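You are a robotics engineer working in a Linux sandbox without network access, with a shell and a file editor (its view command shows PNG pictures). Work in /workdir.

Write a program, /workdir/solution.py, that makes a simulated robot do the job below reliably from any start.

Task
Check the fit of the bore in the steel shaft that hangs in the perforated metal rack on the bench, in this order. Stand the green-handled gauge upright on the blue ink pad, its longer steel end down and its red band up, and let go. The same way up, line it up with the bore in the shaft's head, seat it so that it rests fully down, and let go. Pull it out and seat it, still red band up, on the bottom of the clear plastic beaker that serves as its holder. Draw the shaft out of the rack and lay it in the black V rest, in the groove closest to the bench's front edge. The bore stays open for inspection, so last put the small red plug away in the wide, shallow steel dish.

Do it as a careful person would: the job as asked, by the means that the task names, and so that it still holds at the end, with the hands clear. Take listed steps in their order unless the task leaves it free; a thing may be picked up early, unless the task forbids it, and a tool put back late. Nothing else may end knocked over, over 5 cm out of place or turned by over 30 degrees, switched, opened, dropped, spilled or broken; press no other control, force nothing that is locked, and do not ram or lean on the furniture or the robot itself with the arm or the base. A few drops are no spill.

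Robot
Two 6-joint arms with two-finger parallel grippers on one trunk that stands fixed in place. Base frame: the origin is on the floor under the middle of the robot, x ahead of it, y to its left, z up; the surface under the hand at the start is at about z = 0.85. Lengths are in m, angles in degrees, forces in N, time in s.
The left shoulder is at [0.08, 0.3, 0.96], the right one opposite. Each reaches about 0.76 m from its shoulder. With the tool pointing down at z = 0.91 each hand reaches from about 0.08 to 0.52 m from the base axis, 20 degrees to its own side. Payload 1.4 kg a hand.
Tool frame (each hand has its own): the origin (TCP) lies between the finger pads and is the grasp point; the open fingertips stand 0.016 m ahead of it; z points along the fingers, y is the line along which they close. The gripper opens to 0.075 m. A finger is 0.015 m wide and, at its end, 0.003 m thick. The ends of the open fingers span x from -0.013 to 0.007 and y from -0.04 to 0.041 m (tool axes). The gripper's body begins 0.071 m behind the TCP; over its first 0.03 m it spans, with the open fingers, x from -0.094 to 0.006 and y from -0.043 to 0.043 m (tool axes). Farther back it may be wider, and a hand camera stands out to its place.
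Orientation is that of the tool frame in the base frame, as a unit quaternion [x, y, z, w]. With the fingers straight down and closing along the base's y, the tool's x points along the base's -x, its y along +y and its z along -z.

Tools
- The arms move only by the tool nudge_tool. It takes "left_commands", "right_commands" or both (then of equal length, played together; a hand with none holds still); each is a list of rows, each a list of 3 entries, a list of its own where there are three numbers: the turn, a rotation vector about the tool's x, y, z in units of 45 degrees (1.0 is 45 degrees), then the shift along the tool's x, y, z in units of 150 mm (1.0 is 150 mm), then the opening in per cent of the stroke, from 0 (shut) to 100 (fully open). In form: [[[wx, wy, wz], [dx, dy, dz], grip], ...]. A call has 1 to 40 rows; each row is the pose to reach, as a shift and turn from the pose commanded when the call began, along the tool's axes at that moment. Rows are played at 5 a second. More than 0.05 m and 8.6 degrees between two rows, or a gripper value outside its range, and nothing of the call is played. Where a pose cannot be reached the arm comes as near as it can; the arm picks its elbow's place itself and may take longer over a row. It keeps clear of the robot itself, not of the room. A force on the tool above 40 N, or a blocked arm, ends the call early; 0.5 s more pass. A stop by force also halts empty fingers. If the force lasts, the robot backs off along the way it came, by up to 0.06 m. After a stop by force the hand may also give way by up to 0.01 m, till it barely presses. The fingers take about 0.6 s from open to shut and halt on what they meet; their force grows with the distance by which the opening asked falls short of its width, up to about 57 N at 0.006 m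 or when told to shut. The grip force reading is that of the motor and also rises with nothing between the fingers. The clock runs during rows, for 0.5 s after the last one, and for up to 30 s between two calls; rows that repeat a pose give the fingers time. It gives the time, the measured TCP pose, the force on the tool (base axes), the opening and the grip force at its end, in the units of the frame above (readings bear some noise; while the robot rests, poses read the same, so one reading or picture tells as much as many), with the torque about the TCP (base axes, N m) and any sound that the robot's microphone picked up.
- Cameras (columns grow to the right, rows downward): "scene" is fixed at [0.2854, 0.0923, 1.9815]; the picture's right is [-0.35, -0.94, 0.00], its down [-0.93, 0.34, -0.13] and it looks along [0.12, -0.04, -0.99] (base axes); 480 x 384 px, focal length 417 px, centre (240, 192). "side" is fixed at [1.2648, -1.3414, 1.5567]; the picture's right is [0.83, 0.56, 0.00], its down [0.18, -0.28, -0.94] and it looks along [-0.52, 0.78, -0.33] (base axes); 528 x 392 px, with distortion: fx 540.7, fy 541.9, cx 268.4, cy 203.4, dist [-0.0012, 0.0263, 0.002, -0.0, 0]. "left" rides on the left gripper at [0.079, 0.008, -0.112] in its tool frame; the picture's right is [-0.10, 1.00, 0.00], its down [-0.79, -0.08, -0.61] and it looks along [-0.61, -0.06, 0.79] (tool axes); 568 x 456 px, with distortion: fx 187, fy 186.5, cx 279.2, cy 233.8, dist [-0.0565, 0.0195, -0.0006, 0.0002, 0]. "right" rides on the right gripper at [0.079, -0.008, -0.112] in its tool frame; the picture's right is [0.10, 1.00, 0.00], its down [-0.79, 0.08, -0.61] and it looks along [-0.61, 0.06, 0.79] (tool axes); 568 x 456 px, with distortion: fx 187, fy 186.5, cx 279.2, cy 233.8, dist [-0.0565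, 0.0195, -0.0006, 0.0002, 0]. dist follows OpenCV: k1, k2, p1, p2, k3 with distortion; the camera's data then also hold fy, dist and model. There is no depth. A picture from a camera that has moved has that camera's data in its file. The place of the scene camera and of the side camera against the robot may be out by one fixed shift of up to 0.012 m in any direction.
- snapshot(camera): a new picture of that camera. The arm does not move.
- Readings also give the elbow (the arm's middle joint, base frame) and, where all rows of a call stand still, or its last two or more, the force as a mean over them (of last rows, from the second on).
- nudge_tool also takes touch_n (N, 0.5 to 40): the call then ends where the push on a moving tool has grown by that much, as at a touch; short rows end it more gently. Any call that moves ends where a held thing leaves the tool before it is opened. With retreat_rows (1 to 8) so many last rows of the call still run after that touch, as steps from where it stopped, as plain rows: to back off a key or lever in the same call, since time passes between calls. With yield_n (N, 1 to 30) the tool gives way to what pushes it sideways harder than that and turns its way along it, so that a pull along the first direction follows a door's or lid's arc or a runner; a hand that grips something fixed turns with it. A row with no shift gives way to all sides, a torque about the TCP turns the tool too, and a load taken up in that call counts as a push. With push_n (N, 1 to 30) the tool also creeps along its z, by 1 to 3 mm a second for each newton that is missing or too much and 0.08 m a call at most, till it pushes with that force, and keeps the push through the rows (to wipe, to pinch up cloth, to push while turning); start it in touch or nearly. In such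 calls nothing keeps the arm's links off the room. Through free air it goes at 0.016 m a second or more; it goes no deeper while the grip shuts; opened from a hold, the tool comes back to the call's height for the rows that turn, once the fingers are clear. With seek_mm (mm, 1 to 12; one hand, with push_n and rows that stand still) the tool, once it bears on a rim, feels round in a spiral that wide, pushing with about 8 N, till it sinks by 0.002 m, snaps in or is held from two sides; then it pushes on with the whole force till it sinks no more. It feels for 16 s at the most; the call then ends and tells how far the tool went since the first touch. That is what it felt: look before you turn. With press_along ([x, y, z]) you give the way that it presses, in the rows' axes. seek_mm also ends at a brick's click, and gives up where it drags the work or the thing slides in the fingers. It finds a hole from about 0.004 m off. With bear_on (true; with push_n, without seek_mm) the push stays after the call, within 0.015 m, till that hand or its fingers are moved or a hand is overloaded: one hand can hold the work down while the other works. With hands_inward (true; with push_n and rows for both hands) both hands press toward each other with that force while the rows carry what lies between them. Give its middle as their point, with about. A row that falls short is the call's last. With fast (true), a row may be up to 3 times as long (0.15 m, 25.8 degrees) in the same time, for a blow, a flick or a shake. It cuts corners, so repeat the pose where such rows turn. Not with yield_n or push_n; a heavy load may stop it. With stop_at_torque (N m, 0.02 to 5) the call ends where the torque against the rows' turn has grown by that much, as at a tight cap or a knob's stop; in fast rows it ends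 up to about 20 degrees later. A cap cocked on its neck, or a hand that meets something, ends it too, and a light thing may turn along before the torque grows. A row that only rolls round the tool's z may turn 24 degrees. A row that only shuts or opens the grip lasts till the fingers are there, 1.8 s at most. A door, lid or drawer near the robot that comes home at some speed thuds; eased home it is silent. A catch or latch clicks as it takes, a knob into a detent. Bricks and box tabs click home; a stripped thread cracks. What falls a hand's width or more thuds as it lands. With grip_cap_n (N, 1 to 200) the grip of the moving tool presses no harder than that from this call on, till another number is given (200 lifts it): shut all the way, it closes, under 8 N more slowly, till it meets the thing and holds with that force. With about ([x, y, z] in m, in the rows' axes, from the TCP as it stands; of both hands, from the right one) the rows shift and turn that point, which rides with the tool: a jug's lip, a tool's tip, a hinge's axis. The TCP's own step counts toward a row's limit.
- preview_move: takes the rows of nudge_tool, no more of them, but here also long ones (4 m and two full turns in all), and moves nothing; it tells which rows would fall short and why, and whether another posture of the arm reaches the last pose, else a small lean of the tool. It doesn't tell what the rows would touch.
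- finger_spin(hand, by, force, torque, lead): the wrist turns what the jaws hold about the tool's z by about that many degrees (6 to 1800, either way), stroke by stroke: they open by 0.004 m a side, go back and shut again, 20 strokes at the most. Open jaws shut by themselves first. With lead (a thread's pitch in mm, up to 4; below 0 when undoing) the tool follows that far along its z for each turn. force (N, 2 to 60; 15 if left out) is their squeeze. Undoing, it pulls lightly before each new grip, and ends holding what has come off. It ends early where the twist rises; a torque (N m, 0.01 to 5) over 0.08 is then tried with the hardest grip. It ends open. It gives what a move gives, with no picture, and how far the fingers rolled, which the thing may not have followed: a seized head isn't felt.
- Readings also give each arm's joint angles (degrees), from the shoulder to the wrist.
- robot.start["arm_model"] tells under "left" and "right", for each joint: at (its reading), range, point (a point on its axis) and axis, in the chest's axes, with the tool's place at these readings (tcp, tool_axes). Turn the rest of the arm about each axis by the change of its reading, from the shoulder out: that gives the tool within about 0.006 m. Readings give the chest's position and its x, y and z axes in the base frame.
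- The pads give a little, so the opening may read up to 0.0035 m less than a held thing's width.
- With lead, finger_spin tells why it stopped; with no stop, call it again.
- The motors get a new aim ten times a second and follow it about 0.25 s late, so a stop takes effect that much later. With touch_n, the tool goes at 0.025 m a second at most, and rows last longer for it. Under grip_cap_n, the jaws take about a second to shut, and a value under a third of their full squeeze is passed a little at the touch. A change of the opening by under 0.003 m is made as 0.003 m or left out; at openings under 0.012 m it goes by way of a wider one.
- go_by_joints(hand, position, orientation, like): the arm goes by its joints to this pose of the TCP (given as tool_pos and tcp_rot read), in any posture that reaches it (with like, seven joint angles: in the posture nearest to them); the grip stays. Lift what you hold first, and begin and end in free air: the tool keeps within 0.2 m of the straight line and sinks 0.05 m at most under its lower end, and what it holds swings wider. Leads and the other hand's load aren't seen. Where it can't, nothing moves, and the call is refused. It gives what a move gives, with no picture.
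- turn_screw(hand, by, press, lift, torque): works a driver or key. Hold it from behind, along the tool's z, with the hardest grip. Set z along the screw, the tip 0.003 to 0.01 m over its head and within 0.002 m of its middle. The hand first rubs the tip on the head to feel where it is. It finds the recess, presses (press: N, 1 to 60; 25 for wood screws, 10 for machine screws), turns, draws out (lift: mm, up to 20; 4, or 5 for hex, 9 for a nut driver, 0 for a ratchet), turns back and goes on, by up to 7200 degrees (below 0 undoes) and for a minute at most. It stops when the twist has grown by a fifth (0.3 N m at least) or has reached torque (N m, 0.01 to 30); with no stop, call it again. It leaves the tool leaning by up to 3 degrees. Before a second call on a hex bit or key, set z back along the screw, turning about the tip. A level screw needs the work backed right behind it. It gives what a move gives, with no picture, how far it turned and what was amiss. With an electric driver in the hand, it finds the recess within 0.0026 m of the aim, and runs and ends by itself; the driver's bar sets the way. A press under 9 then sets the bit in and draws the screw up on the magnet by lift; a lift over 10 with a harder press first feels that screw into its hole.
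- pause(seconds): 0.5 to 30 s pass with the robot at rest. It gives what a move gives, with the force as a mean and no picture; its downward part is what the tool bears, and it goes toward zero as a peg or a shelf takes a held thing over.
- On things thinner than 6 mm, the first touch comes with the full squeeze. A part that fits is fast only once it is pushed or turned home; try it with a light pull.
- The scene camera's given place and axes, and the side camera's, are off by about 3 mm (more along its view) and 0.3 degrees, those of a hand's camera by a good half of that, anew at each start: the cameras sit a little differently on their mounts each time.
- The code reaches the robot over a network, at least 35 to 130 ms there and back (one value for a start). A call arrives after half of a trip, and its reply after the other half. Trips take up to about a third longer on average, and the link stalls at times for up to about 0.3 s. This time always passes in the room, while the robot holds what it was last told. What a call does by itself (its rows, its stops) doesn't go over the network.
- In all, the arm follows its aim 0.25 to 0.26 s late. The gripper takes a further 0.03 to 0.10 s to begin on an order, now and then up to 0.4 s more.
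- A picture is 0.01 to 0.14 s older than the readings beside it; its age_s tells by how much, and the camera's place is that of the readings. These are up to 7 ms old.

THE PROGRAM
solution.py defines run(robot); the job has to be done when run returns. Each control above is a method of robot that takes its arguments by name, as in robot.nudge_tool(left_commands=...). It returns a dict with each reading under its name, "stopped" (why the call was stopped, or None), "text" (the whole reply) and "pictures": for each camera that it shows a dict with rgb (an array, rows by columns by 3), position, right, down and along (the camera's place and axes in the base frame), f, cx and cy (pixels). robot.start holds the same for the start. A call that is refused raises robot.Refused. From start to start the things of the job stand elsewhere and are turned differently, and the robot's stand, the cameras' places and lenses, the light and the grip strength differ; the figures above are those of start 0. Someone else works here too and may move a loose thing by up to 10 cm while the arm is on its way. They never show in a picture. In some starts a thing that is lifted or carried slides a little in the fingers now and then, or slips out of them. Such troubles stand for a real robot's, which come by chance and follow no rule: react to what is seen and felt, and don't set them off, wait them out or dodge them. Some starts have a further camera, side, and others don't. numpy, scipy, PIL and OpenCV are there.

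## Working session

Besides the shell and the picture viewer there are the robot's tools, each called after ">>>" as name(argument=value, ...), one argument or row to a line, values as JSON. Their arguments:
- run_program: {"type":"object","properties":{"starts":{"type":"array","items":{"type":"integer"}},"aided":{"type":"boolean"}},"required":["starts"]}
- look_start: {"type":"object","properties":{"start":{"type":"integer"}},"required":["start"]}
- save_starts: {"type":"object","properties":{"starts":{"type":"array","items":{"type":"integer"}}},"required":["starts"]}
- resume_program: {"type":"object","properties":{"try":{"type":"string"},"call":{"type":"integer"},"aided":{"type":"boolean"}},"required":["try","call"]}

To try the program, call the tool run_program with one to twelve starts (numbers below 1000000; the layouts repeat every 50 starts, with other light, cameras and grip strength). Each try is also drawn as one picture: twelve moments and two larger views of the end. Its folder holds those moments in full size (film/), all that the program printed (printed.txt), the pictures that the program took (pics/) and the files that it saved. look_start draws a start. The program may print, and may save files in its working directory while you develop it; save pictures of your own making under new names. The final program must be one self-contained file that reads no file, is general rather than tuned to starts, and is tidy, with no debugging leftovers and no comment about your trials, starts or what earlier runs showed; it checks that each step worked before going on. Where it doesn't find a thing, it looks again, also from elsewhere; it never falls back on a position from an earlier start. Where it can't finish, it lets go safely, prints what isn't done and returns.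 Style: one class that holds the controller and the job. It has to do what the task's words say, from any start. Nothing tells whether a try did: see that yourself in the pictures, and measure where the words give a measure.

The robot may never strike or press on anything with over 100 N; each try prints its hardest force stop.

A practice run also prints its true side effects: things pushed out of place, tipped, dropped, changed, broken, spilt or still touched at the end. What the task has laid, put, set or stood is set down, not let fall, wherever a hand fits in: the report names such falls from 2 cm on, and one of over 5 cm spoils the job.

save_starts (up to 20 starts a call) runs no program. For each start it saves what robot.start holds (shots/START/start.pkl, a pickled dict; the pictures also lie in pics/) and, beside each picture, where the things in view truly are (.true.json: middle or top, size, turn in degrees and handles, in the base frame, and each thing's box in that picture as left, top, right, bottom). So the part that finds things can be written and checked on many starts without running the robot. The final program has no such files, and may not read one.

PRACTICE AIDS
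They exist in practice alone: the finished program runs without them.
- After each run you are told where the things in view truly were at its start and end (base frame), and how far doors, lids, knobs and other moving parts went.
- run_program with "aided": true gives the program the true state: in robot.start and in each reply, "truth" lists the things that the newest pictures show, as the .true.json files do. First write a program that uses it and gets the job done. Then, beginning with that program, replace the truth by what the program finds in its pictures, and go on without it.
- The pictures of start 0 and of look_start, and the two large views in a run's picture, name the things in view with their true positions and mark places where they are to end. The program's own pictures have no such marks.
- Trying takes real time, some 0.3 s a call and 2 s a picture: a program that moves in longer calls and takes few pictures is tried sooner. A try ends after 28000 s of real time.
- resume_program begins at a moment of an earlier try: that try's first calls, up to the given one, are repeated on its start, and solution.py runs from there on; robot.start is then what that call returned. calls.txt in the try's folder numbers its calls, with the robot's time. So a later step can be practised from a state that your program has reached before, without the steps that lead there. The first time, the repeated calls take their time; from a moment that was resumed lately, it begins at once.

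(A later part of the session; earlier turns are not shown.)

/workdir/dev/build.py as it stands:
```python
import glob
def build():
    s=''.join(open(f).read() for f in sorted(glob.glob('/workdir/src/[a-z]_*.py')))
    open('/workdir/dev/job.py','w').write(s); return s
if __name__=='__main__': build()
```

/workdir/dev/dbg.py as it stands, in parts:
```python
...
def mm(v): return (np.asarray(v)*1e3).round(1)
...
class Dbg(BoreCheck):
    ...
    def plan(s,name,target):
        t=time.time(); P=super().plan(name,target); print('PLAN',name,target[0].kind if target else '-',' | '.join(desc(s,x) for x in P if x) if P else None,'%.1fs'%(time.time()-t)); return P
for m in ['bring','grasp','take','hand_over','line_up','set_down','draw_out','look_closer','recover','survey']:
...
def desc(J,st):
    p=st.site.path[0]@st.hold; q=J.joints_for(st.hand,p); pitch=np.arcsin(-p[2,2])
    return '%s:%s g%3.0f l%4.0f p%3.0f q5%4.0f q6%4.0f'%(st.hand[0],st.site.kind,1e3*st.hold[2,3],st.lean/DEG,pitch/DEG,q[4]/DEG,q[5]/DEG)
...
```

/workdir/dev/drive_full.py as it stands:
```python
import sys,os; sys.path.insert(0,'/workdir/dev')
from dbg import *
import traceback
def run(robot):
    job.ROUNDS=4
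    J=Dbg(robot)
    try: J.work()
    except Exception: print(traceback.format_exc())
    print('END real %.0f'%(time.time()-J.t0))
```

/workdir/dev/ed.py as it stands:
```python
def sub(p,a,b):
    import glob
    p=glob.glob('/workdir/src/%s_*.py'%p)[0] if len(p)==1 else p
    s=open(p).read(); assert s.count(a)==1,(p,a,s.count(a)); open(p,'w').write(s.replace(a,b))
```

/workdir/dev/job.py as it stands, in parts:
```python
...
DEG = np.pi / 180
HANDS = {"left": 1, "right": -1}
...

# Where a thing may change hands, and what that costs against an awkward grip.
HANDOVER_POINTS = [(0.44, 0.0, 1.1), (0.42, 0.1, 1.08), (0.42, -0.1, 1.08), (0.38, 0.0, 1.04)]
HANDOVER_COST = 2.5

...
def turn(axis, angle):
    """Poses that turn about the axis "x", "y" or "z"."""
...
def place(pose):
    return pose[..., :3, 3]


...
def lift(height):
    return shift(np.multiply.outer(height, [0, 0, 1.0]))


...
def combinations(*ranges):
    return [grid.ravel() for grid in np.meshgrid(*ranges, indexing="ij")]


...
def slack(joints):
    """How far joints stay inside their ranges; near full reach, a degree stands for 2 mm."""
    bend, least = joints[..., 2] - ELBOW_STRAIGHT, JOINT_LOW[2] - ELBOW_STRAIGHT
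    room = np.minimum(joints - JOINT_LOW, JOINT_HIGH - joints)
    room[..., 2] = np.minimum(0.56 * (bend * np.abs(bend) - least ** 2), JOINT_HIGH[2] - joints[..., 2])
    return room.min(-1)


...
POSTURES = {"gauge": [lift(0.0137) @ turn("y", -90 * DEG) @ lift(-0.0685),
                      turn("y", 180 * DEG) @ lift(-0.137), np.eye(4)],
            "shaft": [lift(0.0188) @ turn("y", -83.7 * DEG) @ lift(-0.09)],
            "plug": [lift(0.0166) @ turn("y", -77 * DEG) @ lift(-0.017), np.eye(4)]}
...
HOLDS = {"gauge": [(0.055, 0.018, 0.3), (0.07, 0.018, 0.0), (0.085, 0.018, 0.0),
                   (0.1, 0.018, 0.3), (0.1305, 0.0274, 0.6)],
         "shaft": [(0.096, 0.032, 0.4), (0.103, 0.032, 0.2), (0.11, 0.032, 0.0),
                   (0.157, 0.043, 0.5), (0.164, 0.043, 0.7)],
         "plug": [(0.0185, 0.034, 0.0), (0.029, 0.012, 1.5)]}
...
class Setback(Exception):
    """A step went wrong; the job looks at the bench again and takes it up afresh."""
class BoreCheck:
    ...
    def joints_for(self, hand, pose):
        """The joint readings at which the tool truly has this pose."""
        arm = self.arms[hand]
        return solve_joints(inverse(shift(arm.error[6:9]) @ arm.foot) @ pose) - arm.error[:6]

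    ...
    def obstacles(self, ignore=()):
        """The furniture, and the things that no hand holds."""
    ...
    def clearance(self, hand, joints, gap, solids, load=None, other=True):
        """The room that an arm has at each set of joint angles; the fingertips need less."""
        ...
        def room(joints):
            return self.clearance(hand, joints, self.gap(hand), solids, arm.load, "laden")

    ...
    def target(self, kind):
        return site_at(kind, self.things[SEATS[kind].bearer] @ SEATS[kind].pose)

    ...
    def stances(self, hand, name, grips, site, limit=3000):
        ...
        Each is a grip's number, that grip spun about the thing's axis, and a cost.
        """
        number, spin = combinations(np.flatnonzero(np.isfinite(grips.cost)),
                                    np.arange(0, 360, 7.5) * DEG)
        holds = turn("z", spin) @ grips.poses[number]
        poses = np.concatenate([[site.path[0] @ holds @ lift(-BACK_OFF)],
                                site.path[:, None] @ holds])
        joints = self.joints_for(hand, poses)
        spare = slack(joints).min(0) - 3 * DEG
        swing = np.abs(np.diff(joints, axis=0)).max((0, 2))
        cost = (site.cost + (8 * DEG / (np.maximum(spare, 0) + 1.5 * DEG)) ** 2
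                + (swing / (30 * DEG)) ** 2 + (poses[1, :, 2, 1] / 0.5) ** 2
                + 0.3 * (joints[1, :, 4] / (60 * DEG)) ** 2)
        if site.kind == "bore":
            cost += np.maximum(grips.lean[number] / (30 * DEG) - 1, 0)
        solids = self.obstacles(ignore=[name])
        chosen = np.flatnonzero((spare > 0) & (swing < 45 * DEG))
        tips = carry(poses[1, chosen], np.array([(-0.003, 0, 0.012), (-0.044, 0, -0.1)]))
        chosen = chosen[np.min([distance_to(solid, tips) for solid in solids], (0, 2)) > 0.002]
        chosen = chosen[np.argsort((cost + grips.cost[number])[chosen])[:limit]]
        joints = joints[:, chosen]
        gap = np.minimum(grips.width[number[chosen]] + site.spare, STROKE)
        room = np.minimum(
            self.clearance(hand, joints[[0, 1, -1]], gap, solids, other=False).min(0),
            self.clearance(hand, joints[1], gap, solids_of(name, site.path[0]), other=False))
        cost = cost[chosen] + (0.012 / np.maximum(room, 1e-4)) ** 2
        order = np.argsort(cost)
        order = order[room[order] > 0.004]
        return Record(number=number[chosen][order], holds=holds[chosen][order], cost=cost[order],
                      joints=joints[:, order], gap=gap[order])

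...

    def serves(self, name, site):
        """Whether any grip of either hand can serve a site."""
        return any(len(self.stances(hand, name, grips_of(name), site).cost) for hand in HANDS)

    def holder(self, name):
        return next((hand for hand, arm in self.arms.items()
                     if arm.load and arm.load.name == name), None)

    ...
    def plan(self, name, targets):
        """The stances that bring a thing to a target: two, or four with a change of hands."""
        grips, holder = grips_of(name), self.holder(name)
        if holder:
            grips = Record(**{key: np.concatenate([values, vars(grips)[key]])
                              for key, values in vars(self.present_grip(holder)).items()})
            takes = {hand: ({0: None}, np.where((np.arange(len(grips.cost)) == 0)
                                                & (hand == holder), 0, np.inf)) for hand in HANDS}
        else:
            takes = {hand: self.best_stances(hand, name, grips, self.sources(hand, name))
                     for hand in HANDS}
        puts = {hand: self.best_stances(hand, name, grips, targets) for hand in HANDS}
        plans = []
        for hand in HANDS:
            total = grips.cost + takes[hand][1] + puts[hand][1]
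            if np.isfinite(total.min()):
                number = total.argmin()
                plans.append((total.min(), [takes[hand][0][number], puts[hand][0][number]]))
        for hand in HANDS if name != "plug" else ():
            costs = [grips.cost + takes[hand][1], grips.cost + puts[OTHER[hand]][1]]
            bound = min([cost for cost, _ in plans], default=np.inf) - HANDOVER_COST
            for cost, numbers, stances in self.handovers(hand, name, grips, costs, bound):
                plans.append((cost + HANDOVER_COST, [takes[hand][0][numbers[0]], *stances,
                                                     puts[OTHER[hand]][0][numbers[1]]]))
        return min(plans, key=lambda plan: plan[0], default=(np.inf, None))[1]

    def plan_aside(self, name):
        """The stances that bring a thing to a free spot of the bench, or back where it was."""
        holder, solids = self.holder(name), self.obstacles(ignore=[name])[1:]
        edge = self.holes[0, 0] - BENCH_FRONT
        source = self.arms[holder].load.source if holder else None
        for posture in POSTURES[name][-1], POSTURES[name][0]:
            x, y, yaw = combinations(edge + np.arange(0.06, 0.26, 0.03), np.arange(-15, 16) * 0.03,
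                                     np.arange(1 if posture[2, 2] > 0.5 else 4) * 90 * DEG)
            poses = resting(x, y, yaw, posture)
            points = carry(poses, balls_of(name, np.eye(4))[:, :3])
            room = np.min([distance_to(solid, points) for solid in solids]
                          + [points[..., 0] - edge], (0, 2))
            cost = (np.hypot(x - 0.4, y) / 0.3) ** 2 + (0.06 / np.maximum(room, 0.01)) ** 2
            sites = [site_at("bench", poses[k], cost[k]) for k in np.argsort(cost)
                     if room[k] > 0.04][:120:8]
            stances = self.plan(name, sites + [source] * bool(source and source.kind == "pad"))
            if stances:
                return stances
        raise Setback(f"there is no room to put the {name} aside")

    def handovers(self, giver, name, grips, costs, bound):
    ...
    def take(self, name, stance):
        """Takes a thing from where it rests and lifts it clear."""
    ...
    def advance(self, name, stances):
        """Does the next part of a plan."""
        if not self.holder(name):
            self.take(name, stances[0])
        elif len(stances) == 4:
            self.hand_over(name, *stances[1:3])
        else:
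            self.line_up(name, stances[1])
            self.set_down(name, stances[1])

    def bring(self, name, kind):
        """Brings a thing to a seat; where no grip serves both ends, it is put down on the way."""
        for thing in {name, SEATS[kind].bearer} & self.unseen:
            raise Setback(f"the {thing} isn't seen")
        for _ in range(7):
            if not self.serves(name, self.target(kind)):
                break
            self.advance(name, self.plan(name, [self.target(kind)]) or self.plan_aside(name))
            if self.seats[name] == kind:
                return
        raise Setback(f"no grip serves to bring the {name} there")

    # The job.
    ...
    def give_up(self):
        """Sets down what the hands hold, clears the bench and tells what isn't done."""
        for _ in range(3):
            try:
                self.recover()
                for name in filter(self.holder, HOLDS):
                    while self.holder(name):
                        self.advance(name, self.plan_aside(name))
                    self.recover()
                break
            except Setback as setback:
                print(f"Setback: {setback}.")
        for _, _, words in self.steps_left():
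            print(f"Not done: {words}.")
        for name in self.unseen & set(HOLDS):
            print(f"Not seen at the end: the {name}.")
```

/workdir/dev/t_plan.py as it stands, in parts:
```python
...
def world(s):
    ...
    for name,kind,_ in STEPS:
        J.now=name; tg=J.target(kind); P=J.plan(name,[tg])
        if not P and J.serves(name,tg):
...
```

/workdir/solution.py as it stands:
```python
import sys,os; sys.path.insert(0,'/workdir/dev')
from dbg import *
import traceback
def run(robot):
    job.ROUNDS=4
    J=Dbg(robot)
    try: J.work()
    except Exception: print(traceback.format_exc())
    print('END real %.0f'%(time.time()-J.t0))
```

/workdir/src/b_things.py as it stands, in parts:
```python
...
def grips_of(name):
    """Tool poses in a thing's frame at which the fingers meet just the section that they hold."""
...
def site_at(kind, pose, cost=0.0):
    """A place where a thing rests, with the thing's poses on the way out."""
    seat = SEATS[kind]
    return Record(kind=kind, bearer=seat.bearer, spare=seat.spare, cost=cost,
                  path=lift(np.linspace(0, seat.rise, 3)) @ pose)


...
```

View /workdir/v/a.png

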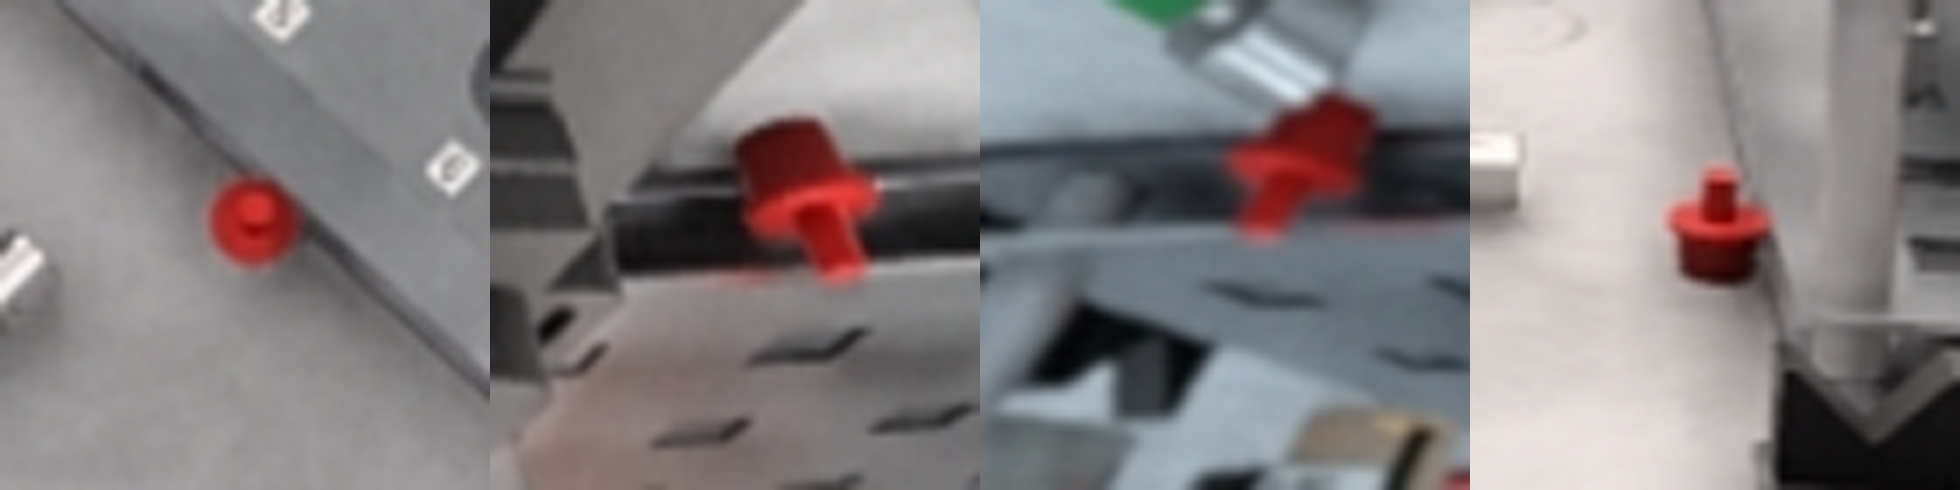

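```bash
cd /workdir/dev; export OMP_NUM_THREADS=1; python - <<'EOF'
from ed import sub
sub('f','''        spare = slack(joints).min(0) - 3 * DEG
''','''        spare = slack(joints).min(0)
''')
sub('f','''(8 * DEG / (np.maximum(spare, 0) + 1.5 * DEG)) ** 2''','''(8 * DEG / np.maximum(spare - 1.5 * DEG, 0.2 * spare)) ** 2''')
sub('f','''        order = order[room[order] > 0.004]
''','''        order = order[room[order] > 0.0005]
''')
sub('f','''(0.012 / np.maximum(room, 1e-4)) ** 2''','''(0.012 / np.maximum(room, 1e-4)) ** 2 + (0.007 / np.maximum(room, 1e-4)) ** 4''')
sub('f','''(0, 2)) > 0.002]''','''(0, 2)) > 0.001]''')
sub('f','''    def serves(self, name, site):
        """Whether any grip of either hand can serve a site."""
        return any(len(self.stances(hand, name, grips_of(name), site).cost) for hand in HANDS)
''','''    def least_cost(self, name, site):
        """What it costs to serve a site with the best grip of either hand."""
        return min(self.stances(hand, name, grips_of(name), site).cost.min(initial=np.inf)
                   for hand in HANDS)
''')
sub('f','''        """The stances that bring a thing to a target: two, or four with a change of hands."""''','''        """A cost and the stances that bring a thing to a target; four, if it changes hands."""''')
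sub('f','''default=(np.inf, None))[1]''','''default=(np.inf, None))''')
sub('f','''        """The stances that bring a thing to a free spot of the bench, or back where it was."""''','''        """The same for a free spot of the bench, or for the pad that the thing came from."""''')
sub('f','''        for posture in POSTURES[name][-1], POSTURES[name][0]:
            x, y, yaw = combinations(edge''','''        plans = []
        for extra, posture in (0, POSTURES[name][-1]), (3, POSTURES[name][0]):
            x, y, yaw = combinations(edge''')
sub('f','''            cost = (np.hypot(x - 0.4, y) / 0.3) ** 2 + (0.06 / np.maximum(room, 0.01)) ** 2
''','''            cost = extra + (np.hypot(x - 0.4, y) / 0.4) ** 2 + (0.05 / np.maximum(room, 0.01)) ** 2
''')
sub('f','''            stances = self.plan(name, sites + [source] * bool(source and source.kind == "pad"))
            if stances:
                return stances
        raise Setback(f"there is no room to put the {name} aside")
''','''            plans.append(self.plan(name, sites + [source] * bool(source and source.kind == "pad")))
        return min(plans, key=lambda plan: plan[0])
''')
sub('g','''        if not self.holder(name):
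            self.take(name, stances[0])
''','''        if not stances:
            raise Setback(f"no grip serves to move the {name}")
        if not self.holder(name):
            self.take(name, stances[0])
''')
sub('g','''            if not self.serves(name, self.target(kind)):
                break
            self.advance(name, self.plan(name, [self.target(kind)]) or self.plan_aside(name))
            if self.seats[name] == kind:
                return
        raise Setback(f"no grip serves to bring the {name} there")
''','''            cost, stances = self.plan(name, [self.target(kind)])
            detour = DETOUR_COST + self.least_cost(name, self.target(kind))
            if cost > detour:
                further, aside = self.plan_aside(name)
                stances = aside if further + detour < cost else stances
            self.advance(name, stances)
            if self.seats[name] == kind:
                return
        raise Setback(f"the {name} doesn't get to its place")
''')
sub('g','''self.advance(name, self.plan_aside(name))''','''self.advance(name, self.plan_aside(name)[1])''')
sub('a','''# Where a thing may change hands, and what that costs against an awkward grip.''','''# Where a thing may change hands; what that, or putting it down, costs against an awkward grip.''')
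sub('a','''HANDOVER_COST = 2.5''','''HANDOVER_COST, DETOUR_COST = 2.5, 14.0''')
sub('dbg.py',"""t=time.time(); P=super().plan(name,target); print('PLAN',name,target[0].kind if target else '-',' | '.join(desc(s,x) for x in P if x) if P else None,'%.1fs'%(time.time()-t)); return P""",
"""t=time.time(); c,P=super().plan(name,target); print('PLAN',name,target[0].kind if target else '-','c%.1f'%c,' | '.join(desc(s,x) for x in P if x) if P else None,'%.1fs'%(time.time()-t)); return c,P""")
s=open('t_plan.py').read()
a=s.index("        J.now=name;")
s=s[:a]+'''        J.now=name; tg=J.target(kind); c,P=J.plan(name,[tg]); det=DETOUR_COST+J.least_cost(name,tg)
        if c>det:
            t=time.time(); f,A=J.plan_aside(name); print('#  relay? %.1f+%.1f vs %.1f'%(f,det,c),A and ' | '.join(desc(J,x) for x in A),A and mm(place(A[-1].site.path[0])),'%.1fs'%(time.time()-t))
            if f+det<c: th[name]=A[-1].site.path[0]; J.seats[name]='bench'; c,P=J.plan(name,[tg])
        print('%2d'%s,name[0],'c%.1f'%c,' | '.join(desc(J,x) for x in P) if P else kind+' NONE',flush=True)
        th[name]=tg.path[0]; J.seats[name]=kind
'''
open('t_plan.py','w').write(s)
EOF
python build.py; time python t_plan.py '[38,47,28,3]'
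```

```text
38 g c3.6 r:bench  g 79 l 140 p 50 s28 r16 | r:pad    g 79 l 140 p 40 s21 r61
38 g c7.4 r:pad    g126 l  30 p 30 s37 r99 | r:air    g126 l  30 p 30 s32 r38 | l:air    g 51 l -10 p-10 s22 r64 | l:bore   g 51 l -10 p-10 s10 r20
38 g c7.4 l:bore   g 51 l -10 p-10 s10 r20 | l:air    g 51 l -10 p-10 s22 r64 | r:air    g126 l  30 p 30 s32 r38 | r:beaker g126 l  30 p 30 s40 r59
38 s c11.1 l:rack   g161 l   0 p -0 s10 r21 | l:air    g161 l   0 p -0 s48 r63 | r:air    g 92 l -10 p-10 s24 r69 | r:rest   g 92 l -10 p 44 s19 r21
#  relay? 4.2+14.3 vs 733.8 r:bench  g 21 l  40 p 40 s15 r13 | r:bench  g 21 l  40 p 40 s59 r13 [530.   0. 850.] 10.1s
38 p c1.8 l:bench  g 20 l  50 p 50 s37 r14 | l:dish   g 20 l  50 p 50 s61 r21
47 g c3.9 r:bench  g 64 l 140 p 50 s22 r16 | r:pad    g 64 l 140 p 40 s25 r48
47 g c7.4 r:pad    g126 l  30 p 30 s36 r76 | r:air    g126 l  30 p 30 s32 r38 | l:air    g 51 l -10 p-10 s22 r64 | l:bore   g 51 l -10 p-10 s10 r20
47 g c7.4 l:bore   g 51 l -10 p-10 s10 r20 | l:air    g 51 l -10 p-10 s22 r64 | r:air    g126 l  30 p 30 s32 r38 | r:beaker g126 l  30 p 30 s44 r53
47 s c11.1 l:rack   g161 l   0 p -0 s10 r21 | l:air    g161 l   0 p -0 s48 r63 | r:air    g 92 l -10 p-10 s24 r57 | r:rest   g 92 l -10 p 44 s19 r21
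#  relay? inf+14.4 vs inf None None 11.0s
47 p cinf dish NONE
28 g c4.5 r:bench  g 62 l 150 p 60 s23 r10 | r:pad    g 62 l 150 p 30 s23 r32
28 g c3.2 l:pad    g128 l   0 p -0 s12 r13 | l:bore   g128 l   0 p -0 s32 r54
28 g c3.7 l:bore   g128 l   0 p -0 s33 r57 | l:beaker g128 l   0 p -0 s12 r12
28 s cinf rest NONE
28 p c2.0 l:bench  g 20 l  50 p 50 s38 r13 | l:dish   g 20 l  50 p 50 s40 r21
 3 g c3.6 r:bench  g 79 l 140 p 50 s53 r16 | r:pad    g 79 l 140 p 40 s25 r62
 3 g c4.2 r:pad    g 98 l  10 p 10 s10 r27 | r:bore   g 98 l  10 p 10 s16 r58
 3 g c5.4 l:bore   g128 l   0 p -0 s16 r51 | l:beaker g128 l   0 p -0 s 8 r11
 3 s c8.4 l:rack   g161 l  10 p 10 s30 r28 | l:air    g161 l  10 p 10 s52 r61 | r:air    g 99 l -10 p-10 s26 r58 | r:rest   g 99 l -10 p 59 s33 r18
 3 p c1.6 l:bench  g 21 l  70 p 70 s34 r16 | l:dish   g 21 l  70 p 70 s44 r31
real	1m8.977s
user	1m5.570s
sys	0m3.233s
```

```bash
cd /workdir/dev; export OMP_NUM_THREADS=1; python - <<'EOF'
from ed import sub
sub('b','''    cost = cost + (np.maximum(short, 0) / 0.008) ** 2 + 0.1 * (short >= 0)
''','''    cost = cost + np.interp(short, (-0.004, 0.0, 0.004, 0.008, 0.011), (0.0, 0.1, 0.35, 1.1, 5.0))
''')
EOF
python build.py; cat > t_47.py <<'EOF'
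from t_plan import *
J=world(int(sys.argv[1])); J.things['gauge']=J.target('beaker').path[0]; J.things['shaft']=J.target('rest').path[0]; g=grips_of('plug'); site=site_at('bench',J.things['plug']); solids=J.obstacles(['plug'])
for back,up in (0.055,0),(0.04,0),(0.03,0.02),(0.02,0.03):
  rows=[]
  for i in range(len(g.cost)):
    holds=turn('z',np.arange(0,360,float(sys.argv[2]))*DEG)@g.poses[i]
    P=np.concatenate([[lift(up)@site.path[0]@holds@lift(-back)],site.path[:,None]@holds]); q=J.joints_for('right',P); sp=slack(q).min(0)
    ok=np.flatnonzero(sp>0)
    if not len(ok): continue
    r=np.array([J.clearance('right',q[k,ok],min(g.width[i]+0.034,0.075),solids,other=False) for k in (0,1,-1)]); j=r.min(0).argmax(); p=P[1,ok[j]]
    rows.append((r.min(0)[j],g.height[i],g.lean[i]/DEG,np.arctan2(p[1,2],p[0,2])/DEG,sp[ok[j]]/DEG,r[:,j],mm(place(p))))
  for r in sorted(rows,key=lambda r:-r[0])[:2]: print(back,up,'room %.0f g%.0f l%.0f yaw%.0f s%.0f'%(r[0]*1e3,r[1]*1e3,*r[2:5]),mm(r[5]),r[6])
EOF
python t_47.py 47 7.5;python t_47.py 47 2.5
```

```text
0.055 0 room -8 g18 l40 yaw0 s4 [-7.7  0.7  0.7] [669.6 -71.  873.3]
0.055 0 room -8 g18 l40 yaw0 s4 [-8.2  2.1  2.1] [671.9 -71.  871.3]
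0.04 0 room -8 g18 l40 yaw0 s2 [-8.1 -8.  -8. ] [678.1 -71.  866.2]
0.04 0 room -9 g18 l40 yaw0 s3 [-8.6  2.2  2.2] [675.  -71.  868.8]
0.03 0.02 room -7 g18 l40 yaw0 s3 [-7.   2.2  2.2] [675.  -71.  868.8]
0.03 0.02 room -8 g18 l40 yaw0 s4 [-7.8  2.1  2.1] [671.9 -71.  871.3]
0.02 0.03 room -4 g18 l40 yaw0 s3 [-4.3  2.2  2.2] [675.  -71.  868.8]
0.02 0.03 room -5 g18 l40 yaw0 s4 [-5.5  2.1  2.1] [671.9 -71.  871.3]
0.055 0 room 9 g18 l40 yaw-5 s1 [9.4 9.7 9.7] [669.7 -70.1 873.3]
0.055 0 room 2 g18 l40 yaw-5 s1 [8.9 2.1 2.1] [672.  -70.3 871.3]
0.04 0 room 8 g18 l40 yaw-5 s1 [7.6 9.7 9.7] [669.7 -70.1 873.3]
0.04 0 room 2 g18 l40 yaw-5 s1 [7.5 2.1 2.1] [672.  -70.3 871.3]
0.03 0.02 room 8 g18 l40 yaw-5 s1 [7.6 9.7 9.7] [669.7 -70.1 873.3]
0.03 0.02 room 2 g18 l40 yaw-5 s1 [7.7 2.1 2.1] [672.  -70.3 871.3]
0.02 0.03 room 8 g18 l40 yaw-5 s1 [8.5 9.7 9.7] [669.7 -70.1 873.3]
0.02 0.03 room 2 g18 l40 yaw-5 s1 [8.9 2.1 2.1] [672.  -70.3 871.3]
```

```bash
cd /workdir/dev; export OMP_NUM_THREADS=1; python - <<'EOF'
from ed import sub
sub('b','''    index, lean, short = combinations(range(len(HOLDS[name])), np.arange(-30, 211, 10) * DEG,
                                      (-0.004, 0.0, 0.004, 0.008, 0.011))
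''','''    leans = np.arange(-30, 211, GRIP_STEPS[name][0]) * DEG
    index, lean, short = combinations(range(len(HOLDS[name])), leans, list(SHORT_GRIPS))
''')
sub('b','''np.interp(short, (-0.004, 0.0, 0.004, 0.008, 0.011), (0.0, 0.1, 0.35, 1.1, 5.0))''','''[SHORT_GRIPS[key] for key in short]''')
sub('b','''BACK_OFF = 0.055
''','''BACK_OFF = 0.055

# What it costs to stop so far short of a hold, and the steps of lean and spin between grips.
SHORT_GRIPS = {-0.004: 0.0, 0.0: 0.1, 0.004: 0.35, 0.008: 1.1, 0.011: 5.0}
GRIP_STEPS = {"gauge": (10, 7.5), "shaft": (10, 7.5), "plug": (4, 2.5)}
''')
sub('f','np.arange(0, 360, 7.5) * DEG','np.arange(0, 360, GRIP_STEPS[name][1]) * DEG')
sub('f','''[:120:8]''','''[:80:10]''')
EOF
python build.py; time python t_plan.py '[47,3]'
```

```text
47 g c4.4 r:bench  g 92 l 150 p 60 s14 r10 | r:pad    g 92 l 150 p 30 s24 r46
47 g c7.4 r:pad    g126 l  30 p 30 s36 r76 | r:air    g126 l  30 p 30 s32 r38 | l:air    g 51 l -10 p-10 s22 r64 | l:bore   g 51 l -10 p-10 s10 r20
47 g c7.4 l:bore   g 51 l -10 p-10 s10 r20 | l:air    g 51 l -10 p-10 s22 r64 | r:air    g126 l  30 p 30 s32 r38 | r:beaker g126 l  30 p 30 s44 r53
47 s c11.1 l:rack   g161 l   0 p -0 s10 r21 | l:air    g161 l   0 p -0 s48 r63 | r:air    g 92 l -10 p-10 s24 r57 | r:rest   g 92 l -10 p 44 s19 r21
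#  relay? 14.9+14.4 vs inf r:bench  g 23 l  38 p 38 s 5 r 9 | r:bench  g 23 l  38 p 38 s57 r 9 [530.  30. 850.] 26.2s
47 p c1.8 l:bench  g 20 l  50 p 50 s44 r14 | l:dish   g 20 l  50 p 50 s45 r21
 3 g c4.1 r:bench  g 77 l 150 p 60 s52 r10 | r:pad    g 77 l 150 p 30 s27 r46
 3 g c4.2 r:pad    g 98 l  10 p 10 s10 r27 | r:bore   g 98 l  10 p 10 s16 r58
 3 g c5.4 l:bore   g128 l   0 p -0 s16 r51 | l:beaker g128 l   0 p -0 s 8 r11
 3 s c8.4 l:rack   g161 l  10 p 10 s30 r28 | l:air    g161 l  10 p 10 s52 r61 | r:air    g 99 l -10 p-10 s26 r58 | r:rest   g 99 l -10 p 59 s33 r18
 3 p c1.6 l:bench  g 21 l  70 p 70 s34 r16 | l:dish   g 21 l  70 p 70 s44 r31
real	1m0.045s
user	0m55.801s
sys	0m4.153s
```

```bash
cd /workdir; sed -i 's/job.ROUNDS=4/job.ROUNDS=5/' dev/drive_full.py; cp dev/drive_full.py solution.py
```

```text
(no output)
```

>>> run_program(
  starts=[12,5,38,47,20,7],
  aided=true,
)

```text
start 12: the program ran to its end; ended at 640 s after 241 calls; force stops 0; side effects: none; picture: runs/032_start12/film.png
truly, at the start (base frame, m): green plug gauge middle [0.497, -0.07, 0.863], turned -90.0 degrees; ink pad top [0.568, -0.358, 0.864], turned 132.0 degrees; shaft bore at A4 top [0.7, -0.018, 0.999], turned -90.0 degrees; beaker top [0.572, -0.168, 0.854], turned -77.0 degrees; steel shaft middle [0.7, -0.018, 0.948], turned -16.0 degrees; black V rest front groove top [0.66, -0.35, 0.868], turned -90.0 degrees; red bore plug middle [0.516, -0.013, 0.867], turned 128.0 degrees; steel parts dish middle [0.521, 0.257, 0.871], turned 0.0 degrees; ink pad middle [0.541, -0.382, 0.858], turned 132.0 degrees; plastic beaker middle [0.572, -0.168, 0.893], turned -77.0 degrees; left bench drawer middle [0.533, 0.42, 0.74], slid to 0.0 (shut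 0.0, open 0.34); right bench drawer middle [0.533, -0.479, 0.74], slid to 0.0 (shut 0.0, open 0.34); leak tester start button middle [0.66, 0.478, 0.886], slid to -0.0 (shut 0.0, open 0.004); leak tester power switch middle [0.657, 0.527, 0.879], turned to 0.0 degrees (shut 0.0, open 90.0)
truly, at the end (base frame, m): green plug gauge middle [0.788, -0.136, 1.004], turned -30.0 degrees; ink pad top [0.568, -0.358, 0.864], turned 132.0 degrees; shaft bore at A4 top [0.7, -0.018, 0.999], turned -90.0 degrees; beaker top [0.572, -0.168, 0.854], turned -77.0 degrees; steel shaft middle [0.7, -0.018, 0.948], turned -16.0 degrees; black V rest front groove top [0.66, -0.35, 0.868], turned -90.0 degrees; red bore plug middle [0.516, -0.013, 0.867], turned 128.0 degrees; steel parts dish middle [0.521, 0.257, 0.871], turned 0.0 degrees; ink pad middle [0.541, -0.382, 0.858], turned 132.0 degrees
truly, parts that move: left bench drawer slides from 0 (shut) to 340 (open) mm: 0 at the start, 0 to 0 on the way, 0 at the end; right bench drawer slides from 0 (shut) to 340 (open) mm: 0 at the start, 0 to 0 on the way, 0 at the end; leak tester start button slides from 0 (shut) to 4 (open) mm: -0 at the start, -0 to -0 on the way, -0 at the end; leak tester power switch turns from 0 (shut) to 90 (open) degrees: 0 at the start, 0 to 0 on the way, 0 at the end; clamp wedge bolt slides from 0 (shut) to 72 (open) mm: 0 at the start, 0 to 0 on the way, 0 at the end; red sealing clamp turns from 0 (shut) to 100 (open) degrees: 100 at the start, 100 to 100 on the way, 100 at the end

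start 5: the program ran to its end; ended at 778 s after 393 calls; force stops 0; side effects: none; picture: runs/032_start5/film.png
truly, at the start (base frame, m): green plug gauge middle [0.447, -0.07, 0.863], turned -90.0 degrees; ink pad top [0.419, -0.377, 0.864], turned 105.0 degrees; shaft bore at A4 top [0.65, -0.018, 0.999], turned -90.0 degrees; beaker top [0.526, -0.23, 0.854], turned -2.0 degrees; steel shaft middle [0.65, -0.018, 0.948], turned -16.0 degrees; black V rest front groove top [0.61, -0.35, 0.868], turned -90.0 degrees; red bore plug middle [0.561, 0.064, 0.867], turned 39.0 degrees; steel parts dish middle [0.385, 0.083, 0.871], turned -82.0 degrees; ink pad middle [0.384, -0.386, 0.858], turned 105.0 degrees; plastic beaker middle [0.526, -0.23, 0.893], turned -2.0 degrees; left bench drawer middle [0.483, 0.42, 0.74], slid to 0.0 (shut 0.0, open 0.34); right bench drawer middle [0.483, -0.479, 0.74], slid to 0.0 (shut 0.0, open 0.34); leak tester start button middle [0.61, 0.478, 0.886], slid to -0.0 (shut 0.0, open 0.004); leak tester power switch middle [0.607, 0.527, 0.879], turned to 0.0 degrees (shut 0.0, open 90.0)
truly, at the end (base frame, m): green plug gauge middle [0.526, -0.233, 0.922], turned 178.0 degrees; ink pad top [0.419, -0.377, 0.864], turned 105.0 degrees; shaft bore at A4 top [0.61, -0.398, 0.888], turned -180.0 degrees; beaker top [0.528, -0.234, 0.854], turned 0.0 degrees; steel shaft middle [0.61, -0.347, 0.888], turned -180.0 degrees; black V rest front groove top [0.61, -0.35, 0.868], turned -90.0 degrees; red bore plug middle [0.387, 0.085, 0.881], turned -12.0 degrees; steel parts dish middle [0.385, 0.083, 0.871], turned -82.0 degrees; ink pad middle [0.384, -0.386, 0.858], turned 105.0 degrees; laser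 marker door middle [0.69, 0.709, 1.061], turned to 0.0 degrees (shut 0.0, open 115.0)
truly, parts that move: left bench drawer slides from 0 (shut) to 340 (open) mm: 0 at the start, 0 to 0 on the way, 0 at the end; right bench drawer slides from 0 (shut) to 340 (open) mm: 0 at the start, 0 to 0 on the way, 0 at the end; leak tester start button slides from 0 (shut) to 4 (open) mm: -0 at the start, -0 to -0 on the way, -0 at the end; leak tester power switch turns from 0 (shut) to 90 (open) degrees: 0 at the start, 0 to 0 on the way, 0 at the end; laser marker door turns from 0 (shut) to 115 (open) degrees: 0 at the start, 0 to 0 on the way, 0 at the end; clamp wedge bolt slides from 0 (shut) to 72 (open) mm: 0 at the start, 0 to 0 on the way, 0 at the end; red sealing clamp turns from 0 (shut) to 100 (open) degrees: 100 at the start, 100 to 100 on the way, 100 at the end

start 38: the program ran to its end; ended at 956 s after 476 calls; force stops 0; side effects: none; picture: runs/032_start38/film.png
truly, at the start (base frame, m): green plug gauge middle [0.547, -0.02, 0.863], turned -90.0 degrees; ink pad top [0.466, -0.321, 0.864], turned 179.0 degrees; shaft bore at A4 top [0.75, 0.032, 0.999], turned -90.0 degrees; beaker top [0.488, -0.155, 0.854], turned -130.0 degrees; steel shaft middle [0.75, 0.032, 0.948], turned -16.0 degrees; black V rest front groove top [0.71, -0.3, 0.868], turned -90.0 degrees; red bore plug middle [0.649, -0.036, 0.867], turned 178.0 degrees; steel parts dish middle [0.553, 0.253, 0.871], turned 157.0 degrees; ink pad middle [0.466, -0.357, 0.858], turned 179.0 degrees; plastic beaker middle [0.488, -0.155, 0.893], turned -130.0 degrees; right bench drawer middle [0.583, -0.429, 0.74], slid to 0.0 (shut 0.0, open 0.34); left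 bench drawer middle [0.583, 0.47, 0.74], slid to 0.0 (shut 0.0, open 0.34); leak tester start button middle [0.71, 0.528, 0.886], slid to -0.0 (shut 0.0, open 0.004); leak tester power switch middle [0.707, 0.577, 0.879], turned to 0.0 degrees (shut 0.0, open 90.0)
truly, at the end (base frame, m): green plug gauge middle [0.487, -0.156, 0.922], turned -165.0 degrees; ink pad top [0.466, -0.321, 0.864], turned 179.0 degrees; shaft bore at A4 top [0.71, -0.349, 0.888], turned -180.0 degrees; beaker top [0.488, -0.155, 0.854], turned -130.0 degrees; steel shaft middle [0.71, -0.298, 0.888], turned -180.0 degrees; black V rest front groove top [0.71, -0.3, 0.868], turned -90.0 degrees; red bore plug middle [0.553, 0.258, 0.881], turned -122.0 degrees; steel parts dish middle [0.553, 0.253, 0.871], turned 157.0 degrees; ink pad middle [0.466, -0.357, 0.858], turned 179.0 degrees
truly, parts that move: right bench drawer slides from 0 (shut) to 340 (open) mm: 0 at the start, 0 to 0 on the way, 0 at the end; left bench drawer slides from 0 (shut) to 340 (open) mm: 0 at the start, 0 to 0 on the way, 0 at the end; leak tester start button slides from 0 (shut) to 4 (open) mm: -0 at the start, -0 to -0 on the way, -0 at the end; leak tester power switch turns from 0 (shut) to 90 (open) degrees: 0 at the start, 0 to 0 on the way, 0 at the end; clamp wedge bolt slides from 0 (shut) to 72 (open) mm: 0 at the start, 0 to 0 on the way, 0 at the end; red sealing clamp turns from 0 (shut) to 100 (open) degrees: 100 at the start, 100 to 100 on the way, 100 at the end

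start 47: the program did not end by itself; ended at 98 s after 34 calls; force stops 0; side effects: none; picture: runs/032_start47/film.png
truly, at the start (base frame, m): green plug gauge middle [0.547, -0.02, 0.863], turned -90.0 degrees; ink pad top [0.448, -0.391, 0.864], turned -69.0 degrees; shaft bore at A4 top [0.75, 0.032, 0.999], turned -90.0 degrees; beaker top [0.489, -0.116, 0.854], turned -68.0 degrees; steel shaft middle [0.75, 0.032, 0.948], turned -16.0 degrees; black V rest front groove top [0.71, -0.3, 0.868], turned -90.0 degrees; red bore plug middle [0.68, -0.071, 0.867], turned 166.0 degrees; steel parts dish middle [0.591, 0.338, 0.871], turned 26.0 degrees; ink pad middle [0.482, -0.378, 0.858], turned -69.0 degrees; plastic beaker middle [0.489, -0.116, 0.893], turned -68.0 degrees; right bench drawer middle [0.583, -0.429, 0.74], slid to 0.0 (shut 0.0, open 0.34); left bench drawer middle [0.583, 0.47, 0.74], slid to 0.0 (shut 0.0, open 0.34); leak tester start button middle [0.71, 0.528, 0.886], slid to -0.0 (shut 0.0, open 0.004); leak tester power switch middle [0.707, 0.577, 0.879], turned to 0.0 degrees (shut 0.0, open 90.0)
truly, at the end (base frame, m): green plug gauge middle [0.547, -0.02, 0.863], turned -90.0 degrees; ink pad top [0.448, -0.391, 0.864], turned -69.0 degrees; shaft bore at A4 top [0.75, 0.032, 0.999], turned -90.0 degrees; beaker top [0.489, -0.116, 0.854], turned -68.0 degrees; steel shaft middle [0.75, 0.032, 0.948], turned -16.0 degrees; black V rest front groove top [0.71, -0.3, 0.868], turned -90.0 degrees; red bore plug middle [0.68, -0.071, 0.867], turned 166.0 degrees; steel parts dish middle [0.591, 0.338, 0.871], turned 26.0 degrees; ink pad middle [0.482, -0.378, 0.858], turned -69.0 degrees
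truly, parts that move: right bench drawer slides from 0 (shut) to 340 (open) mm: 0 at the start, 0 to 0 on the way, 0 at the end; left bench drawer slides from 0 (shut) to 340 (open) mm: 0 at the start, 0 to 0 on the way, 0 at the end; leak tester start button slides from 0 (shut) to 4 (open) mm: -0 at the start, -0 to -0 on the way, -0 at the end; leak tester power switch turns from 0 (shut) to 90 (open) degrees: 0 at the start, 0 to 0 on the way, 0 at the end; clamp wedge bolt slides from 0 (shut) to 72 (open) mm: 0 at the start, 0 to 0 on the way, 0 at the end

start 20: the program ran to its end; ended at 830 s after 464 calls; force stops 0; side effects: none; picture: runs/032_start20/film.png
truly, at the start (base frame, m): green plug gauge middle [0.447, 0.03, 0.863], turned -90.0 degrees; ink pad top [0.422, -0.285, 0.864], turned -143.0 degrees; shaft bore at A4 top [0.65, 0.082, 0.999], turned -90.0 degrees; beaker top [0.4, -0.133, 0.854], turned -97.0 degrees; steel shaft middle [0.65, 0.082, 0.948], turned -16.0 degrees; black V rest front groove top [0.61, -0.25, 0.868], turned -90.0 degrees; red bore plug middle [0.542, 0.254, 0.867], turned -118.0 degrees; steel parts dish middle [0.397, 0.381, 0.871], turned -76.0 degrees; ink pad middle [0.444, -0.314, 0.858], turned -143.0 degrees; plastic beaker middle [0.4, -0.133, 0.893], turned -97.0 degrees; right bench drawer middle [0.483, -0.379, 0.74], slid to 0.0 (shut 0.0, open 0.34); left bench drawer middle [0.483, 0.52, 0.74], slid to 0.0 (shut 0.0, open 0.34); leak tester start button middle [0.61, 0.578, 0.886], slid to -0.0 (shut 0.0, open 0.004); leak tester power switch middle [0.607, 0.627, 0.879], turned to 0.0 degrees (shut 0.0, open 90.0); route card middle [0.66, -0.6, 0.85], turned -86.0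 degrees
truly, at the end (base frame, m): green plug gauge middle [0.397, -0.127, 0.922], turned 44.0 degrees; ink pad top [0.422, -0.285, 0.864], turned -143.0 degrees; shaft bore at A4 top [0.61, -0.298, 0.888], turned -180.0 degrees; beaker top [0.4, -0.133, 0.854], turned -97.0 degrees; steel shaft middle [0.61, -0.247, 0.888], turned -180.0 degrees; black V rest front groove top [0.61, -0.25, 0.868], turned -90.0 degrees; red bore plug middle [0.398, 0.382, 0.881], turned -101.0 degrees; steel parts dish middle [0.397, 0.381, 0.871], turned -76.0 degrees; ink pad middle [0.444, -0.314, 0.858], turned -143.0 degrees; leak tester start button middle [0.61, 0.578, 0.886], slid to -0.0 (shut 0.0, open 0.004); leak tester power switch middle [0.607, 0.627, 0.879], turned to 0.0 degrees (shut 0.0, open 90.0)
truly, parts that move: right bench drawer slides from 0 (shut) to 340 (open) mm: 0 at the start, 0 to 0 on the way, 0 at the end; left bench drawer slides from 0 (shut) to 340 (open) mm: 0 at the start, 0 to 0 on the way, 0 at the end; leak tester start button slides from 0 (shut) to 4 (open) mm: -0 at the start, -0 to -0 on the way, -0 at the end; leak tester power switch turns from 0 (shut) to 90 (open) degrees: 0 at the start, 0 to 0 on the way, 0 at the end; clamp wedge bolt slides from 0 (shut) to 72 (open) mm: 0 at the start, 0 to 0 on the way, 0 at the end; red sealing clamp turns from 0 (shut) to 100 (open) degrees: 100 at the start, 100 to 100 on the way, 100 at the end; laser marker door turns from 0 (shut) to 115 (open) degrees: 0 at the start, 0 to 0 on the way, 0 at the end; laser marker start button slides from 0 (shut) to 4 (open) mm: -0 at the start, -0 to -0 on the way, -0 at the end

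start 7: the program ran to its end; ended at 523 s after 309 calls; force stops 0; side effects: none; picture: runs/032_start7/film.png
truly, at the start (base frame, m): green plug gauge middle [0.447, -0.02, 0.863], turned -90.0 degrees; ink pad top [0.42, -0.348, 0.864], turned 62.0 degrees; shaft bore at A4 top [0.65, 0.032, 0.999], turned -90.0 degrees; beaker top [0.541, -0.097, 0.854], turned -102.0 degrees; steel shaft middle [0.65, 0.032, 0.948], turned -16.0 degrees; black V rest front groove top [0.61, -0.3, 0.868], turned -90.0 degrees; red bore plug middle [0.435, 0.042, 0.867], turned -77.0 degrees; steel parts dish middle [0.458, 0.273, 0.871], turned 106.0 degrees; ink pad middle [0.388, -0.331, 0.858], turned 62.0 degrees; right bench drawer middle [0.483, -0.429, 0.74], slid to 0.0 (shut 0.0, open 0.34); plastic beaker middle [0.541, -0.097, 0.893], turned -102.0 degrees; left bench drawer middle [0.483, 0.47, 0.74], slid to 0.0 (shut 0.0, open 0.34); leak tester start button middle [0.61, 0.528, 0.886], slid to -0.0 (shut 0.0, open 0.004); leak tester power switch middle [0.607, 0.577, 0.879], turned to 0.0 degrees (shut 0.0, open 90.0); route card middle [0.66, -0.65, 0.85], turned -86.0 degrees
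truly, at the end (base frame, m): green plug gauge middle [0.544, -0.102, 0.922], turned 141.0 degrees; ink pad top [0.42, -0.348, 0.864], turned 62.0 degrees; shaft bore at A4 top [0.61, -0.347, 0.888], turned 179.0 degrees; beaker top [0.541, -0.097, 0.854], turned -102.0 degrees; steel shaft middle [0.61, -0.296, 0.888], turned 180.0 degrees; black V rest front groove top [0.61, -0.3, 0.868], turned -90.0 degrees; red bore plug middle [0.457, 0.277, 0.881], turned -47.0 degrees; steel parts dish middle [0.458, 0.273, 0.871], turned 106.0 degrees; ink pad middle [0.388, -0.331, 0.858], turned 62.0 degrees
truly, parts that move: right bench drawer slides from 0 (shut) to 340 (open) mm: 0 at the start, 0 to 0 on the way, 0 at the end; left bench drawer slides from 0 (shut) to 340 (open) mm: 0 at the start, 0 to 0 on the way, 0 at the end; leak tester start button slides from 0 (shut) to 4 (open) mm: -0 at the start, -0 to -0 on the way, -0 at the end; leak tester power switch turns from 0 (shut) to 90 (open) degrees: 0 at the start, 0 to 0 on the way, 0 at the end; clamp wedge bolt slides from 0 (shut) to 72 (open) mm: 0 at the start, 0 to 0 on the way, 0 at the end; red sealing clamp turns from 0 (shut) to 100 (open) degrees: 100 at the start, 100 to 100 on the way, 100 at the end
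```

```bash
cd /workdir; PAT='^Setback\|^All\|^Not\|Error\|look_closer\|^END' W=130 dev/ls_ 032; tail -3 runs/032_start47/log.txt | cut -c1-150; tail -5 runs/032_start47/printed.txt; ls runs/032_start47 | head -30 | tr '\n' ' '
```

```text
#### 032_start12 #241 t639.8
 > look_closer shaft
Setback: a move ended early: stopped in row 1 (right hand): the held thing left the tool; the commanded pose is now the measured o
 > look_closer shaft
Setback: no grip serves to move the gauge.
 > look_closer shaft
Setback: no grip serves to move the gauge.
 > look_closer shaft
Setback: no grip serves to move the gauge.
 > look_closer shaft
Setback: no grip serves to move the gauge.
Not done: seat the gauge in the beaker.
Not done: lay the shaft in the V rest's front groove.
Not done: put the plug in the dish.
END real 944
#### 032_start20 #464 t830.0
Setback: a move ended early: stopped in row 15 (right hand): the held thing left the tool; the commanded pose is now the measured 
 > look_closer dish
Setback: a move ended early: stopped (left hand): the held thing left the tool; the commanded pose is now the measured one.
Setback: the gauge doesn't go down.
 > look_closer beaker
 > look_closer rest
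 > look_closer shaft
All steps are done.
END real 1079
#### 032_start38 #476 t956.3
 > look_closer shaft
Setback: the shaft isn't where it should be.
 > look_closer shaft
 > look_closer shaft
 > look_closer shaft
 > look_closer shaft
 > look_closer shaft
 > look_closer shaft
 > look_closer rest
 > look_closer shaft
 > look_closer shaft
Not seen at the end: the shaft.
END real 1167
#### 032_start47 #34 t97.6
 > look_closer shaft
#### 032_start5 #393 t778.3
Setback: a move ended early: stopped in row 1 (right hand): the held thing left the tool; the commanded pose is now the measured o
 > look_closer shaft
Setback: the shaft isn't where it should be.
 > look_closer shaft
 > look_closer shaft
 > look_closer shaft
 > look_closer shaft
 > look_closer shaft
 > look_closer shaft
All steps are done.
END real 999
#### 032_start7 #309 t522.8
 > look_closer beaker
 > look_closer beaker
 > look_closer shaft
All steps are done.
END real 750
   #32 t92.7 l n1 at [ 602.   129.5 1072.9] miss [0.2 0.5 0.4] dq [ 0.   0.2 -0.6  0.6 -0.   0.4] gap 75.0 w0.0 
   #33 look 9 left
   #34 t97.6 l n21 at [ 281.1  560.5 1147.1] miss [ 1.1  0.4 -2.8] dq [ 0.1  0.4  0.1  0.   0.3 -0.1] gap 75.0 w0.0 
calls.txt data.pkl film film.png log.txt pics printed.txt s003_recover.pkl solution.py v000_scene.pkl v001_scene.pkl v002_left.pkl v003_left.pkl v004_left.pkl v005_left.pkl v006_right.pkl v007_right.pkl v008_right.pkl v009_left.pkl 
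```

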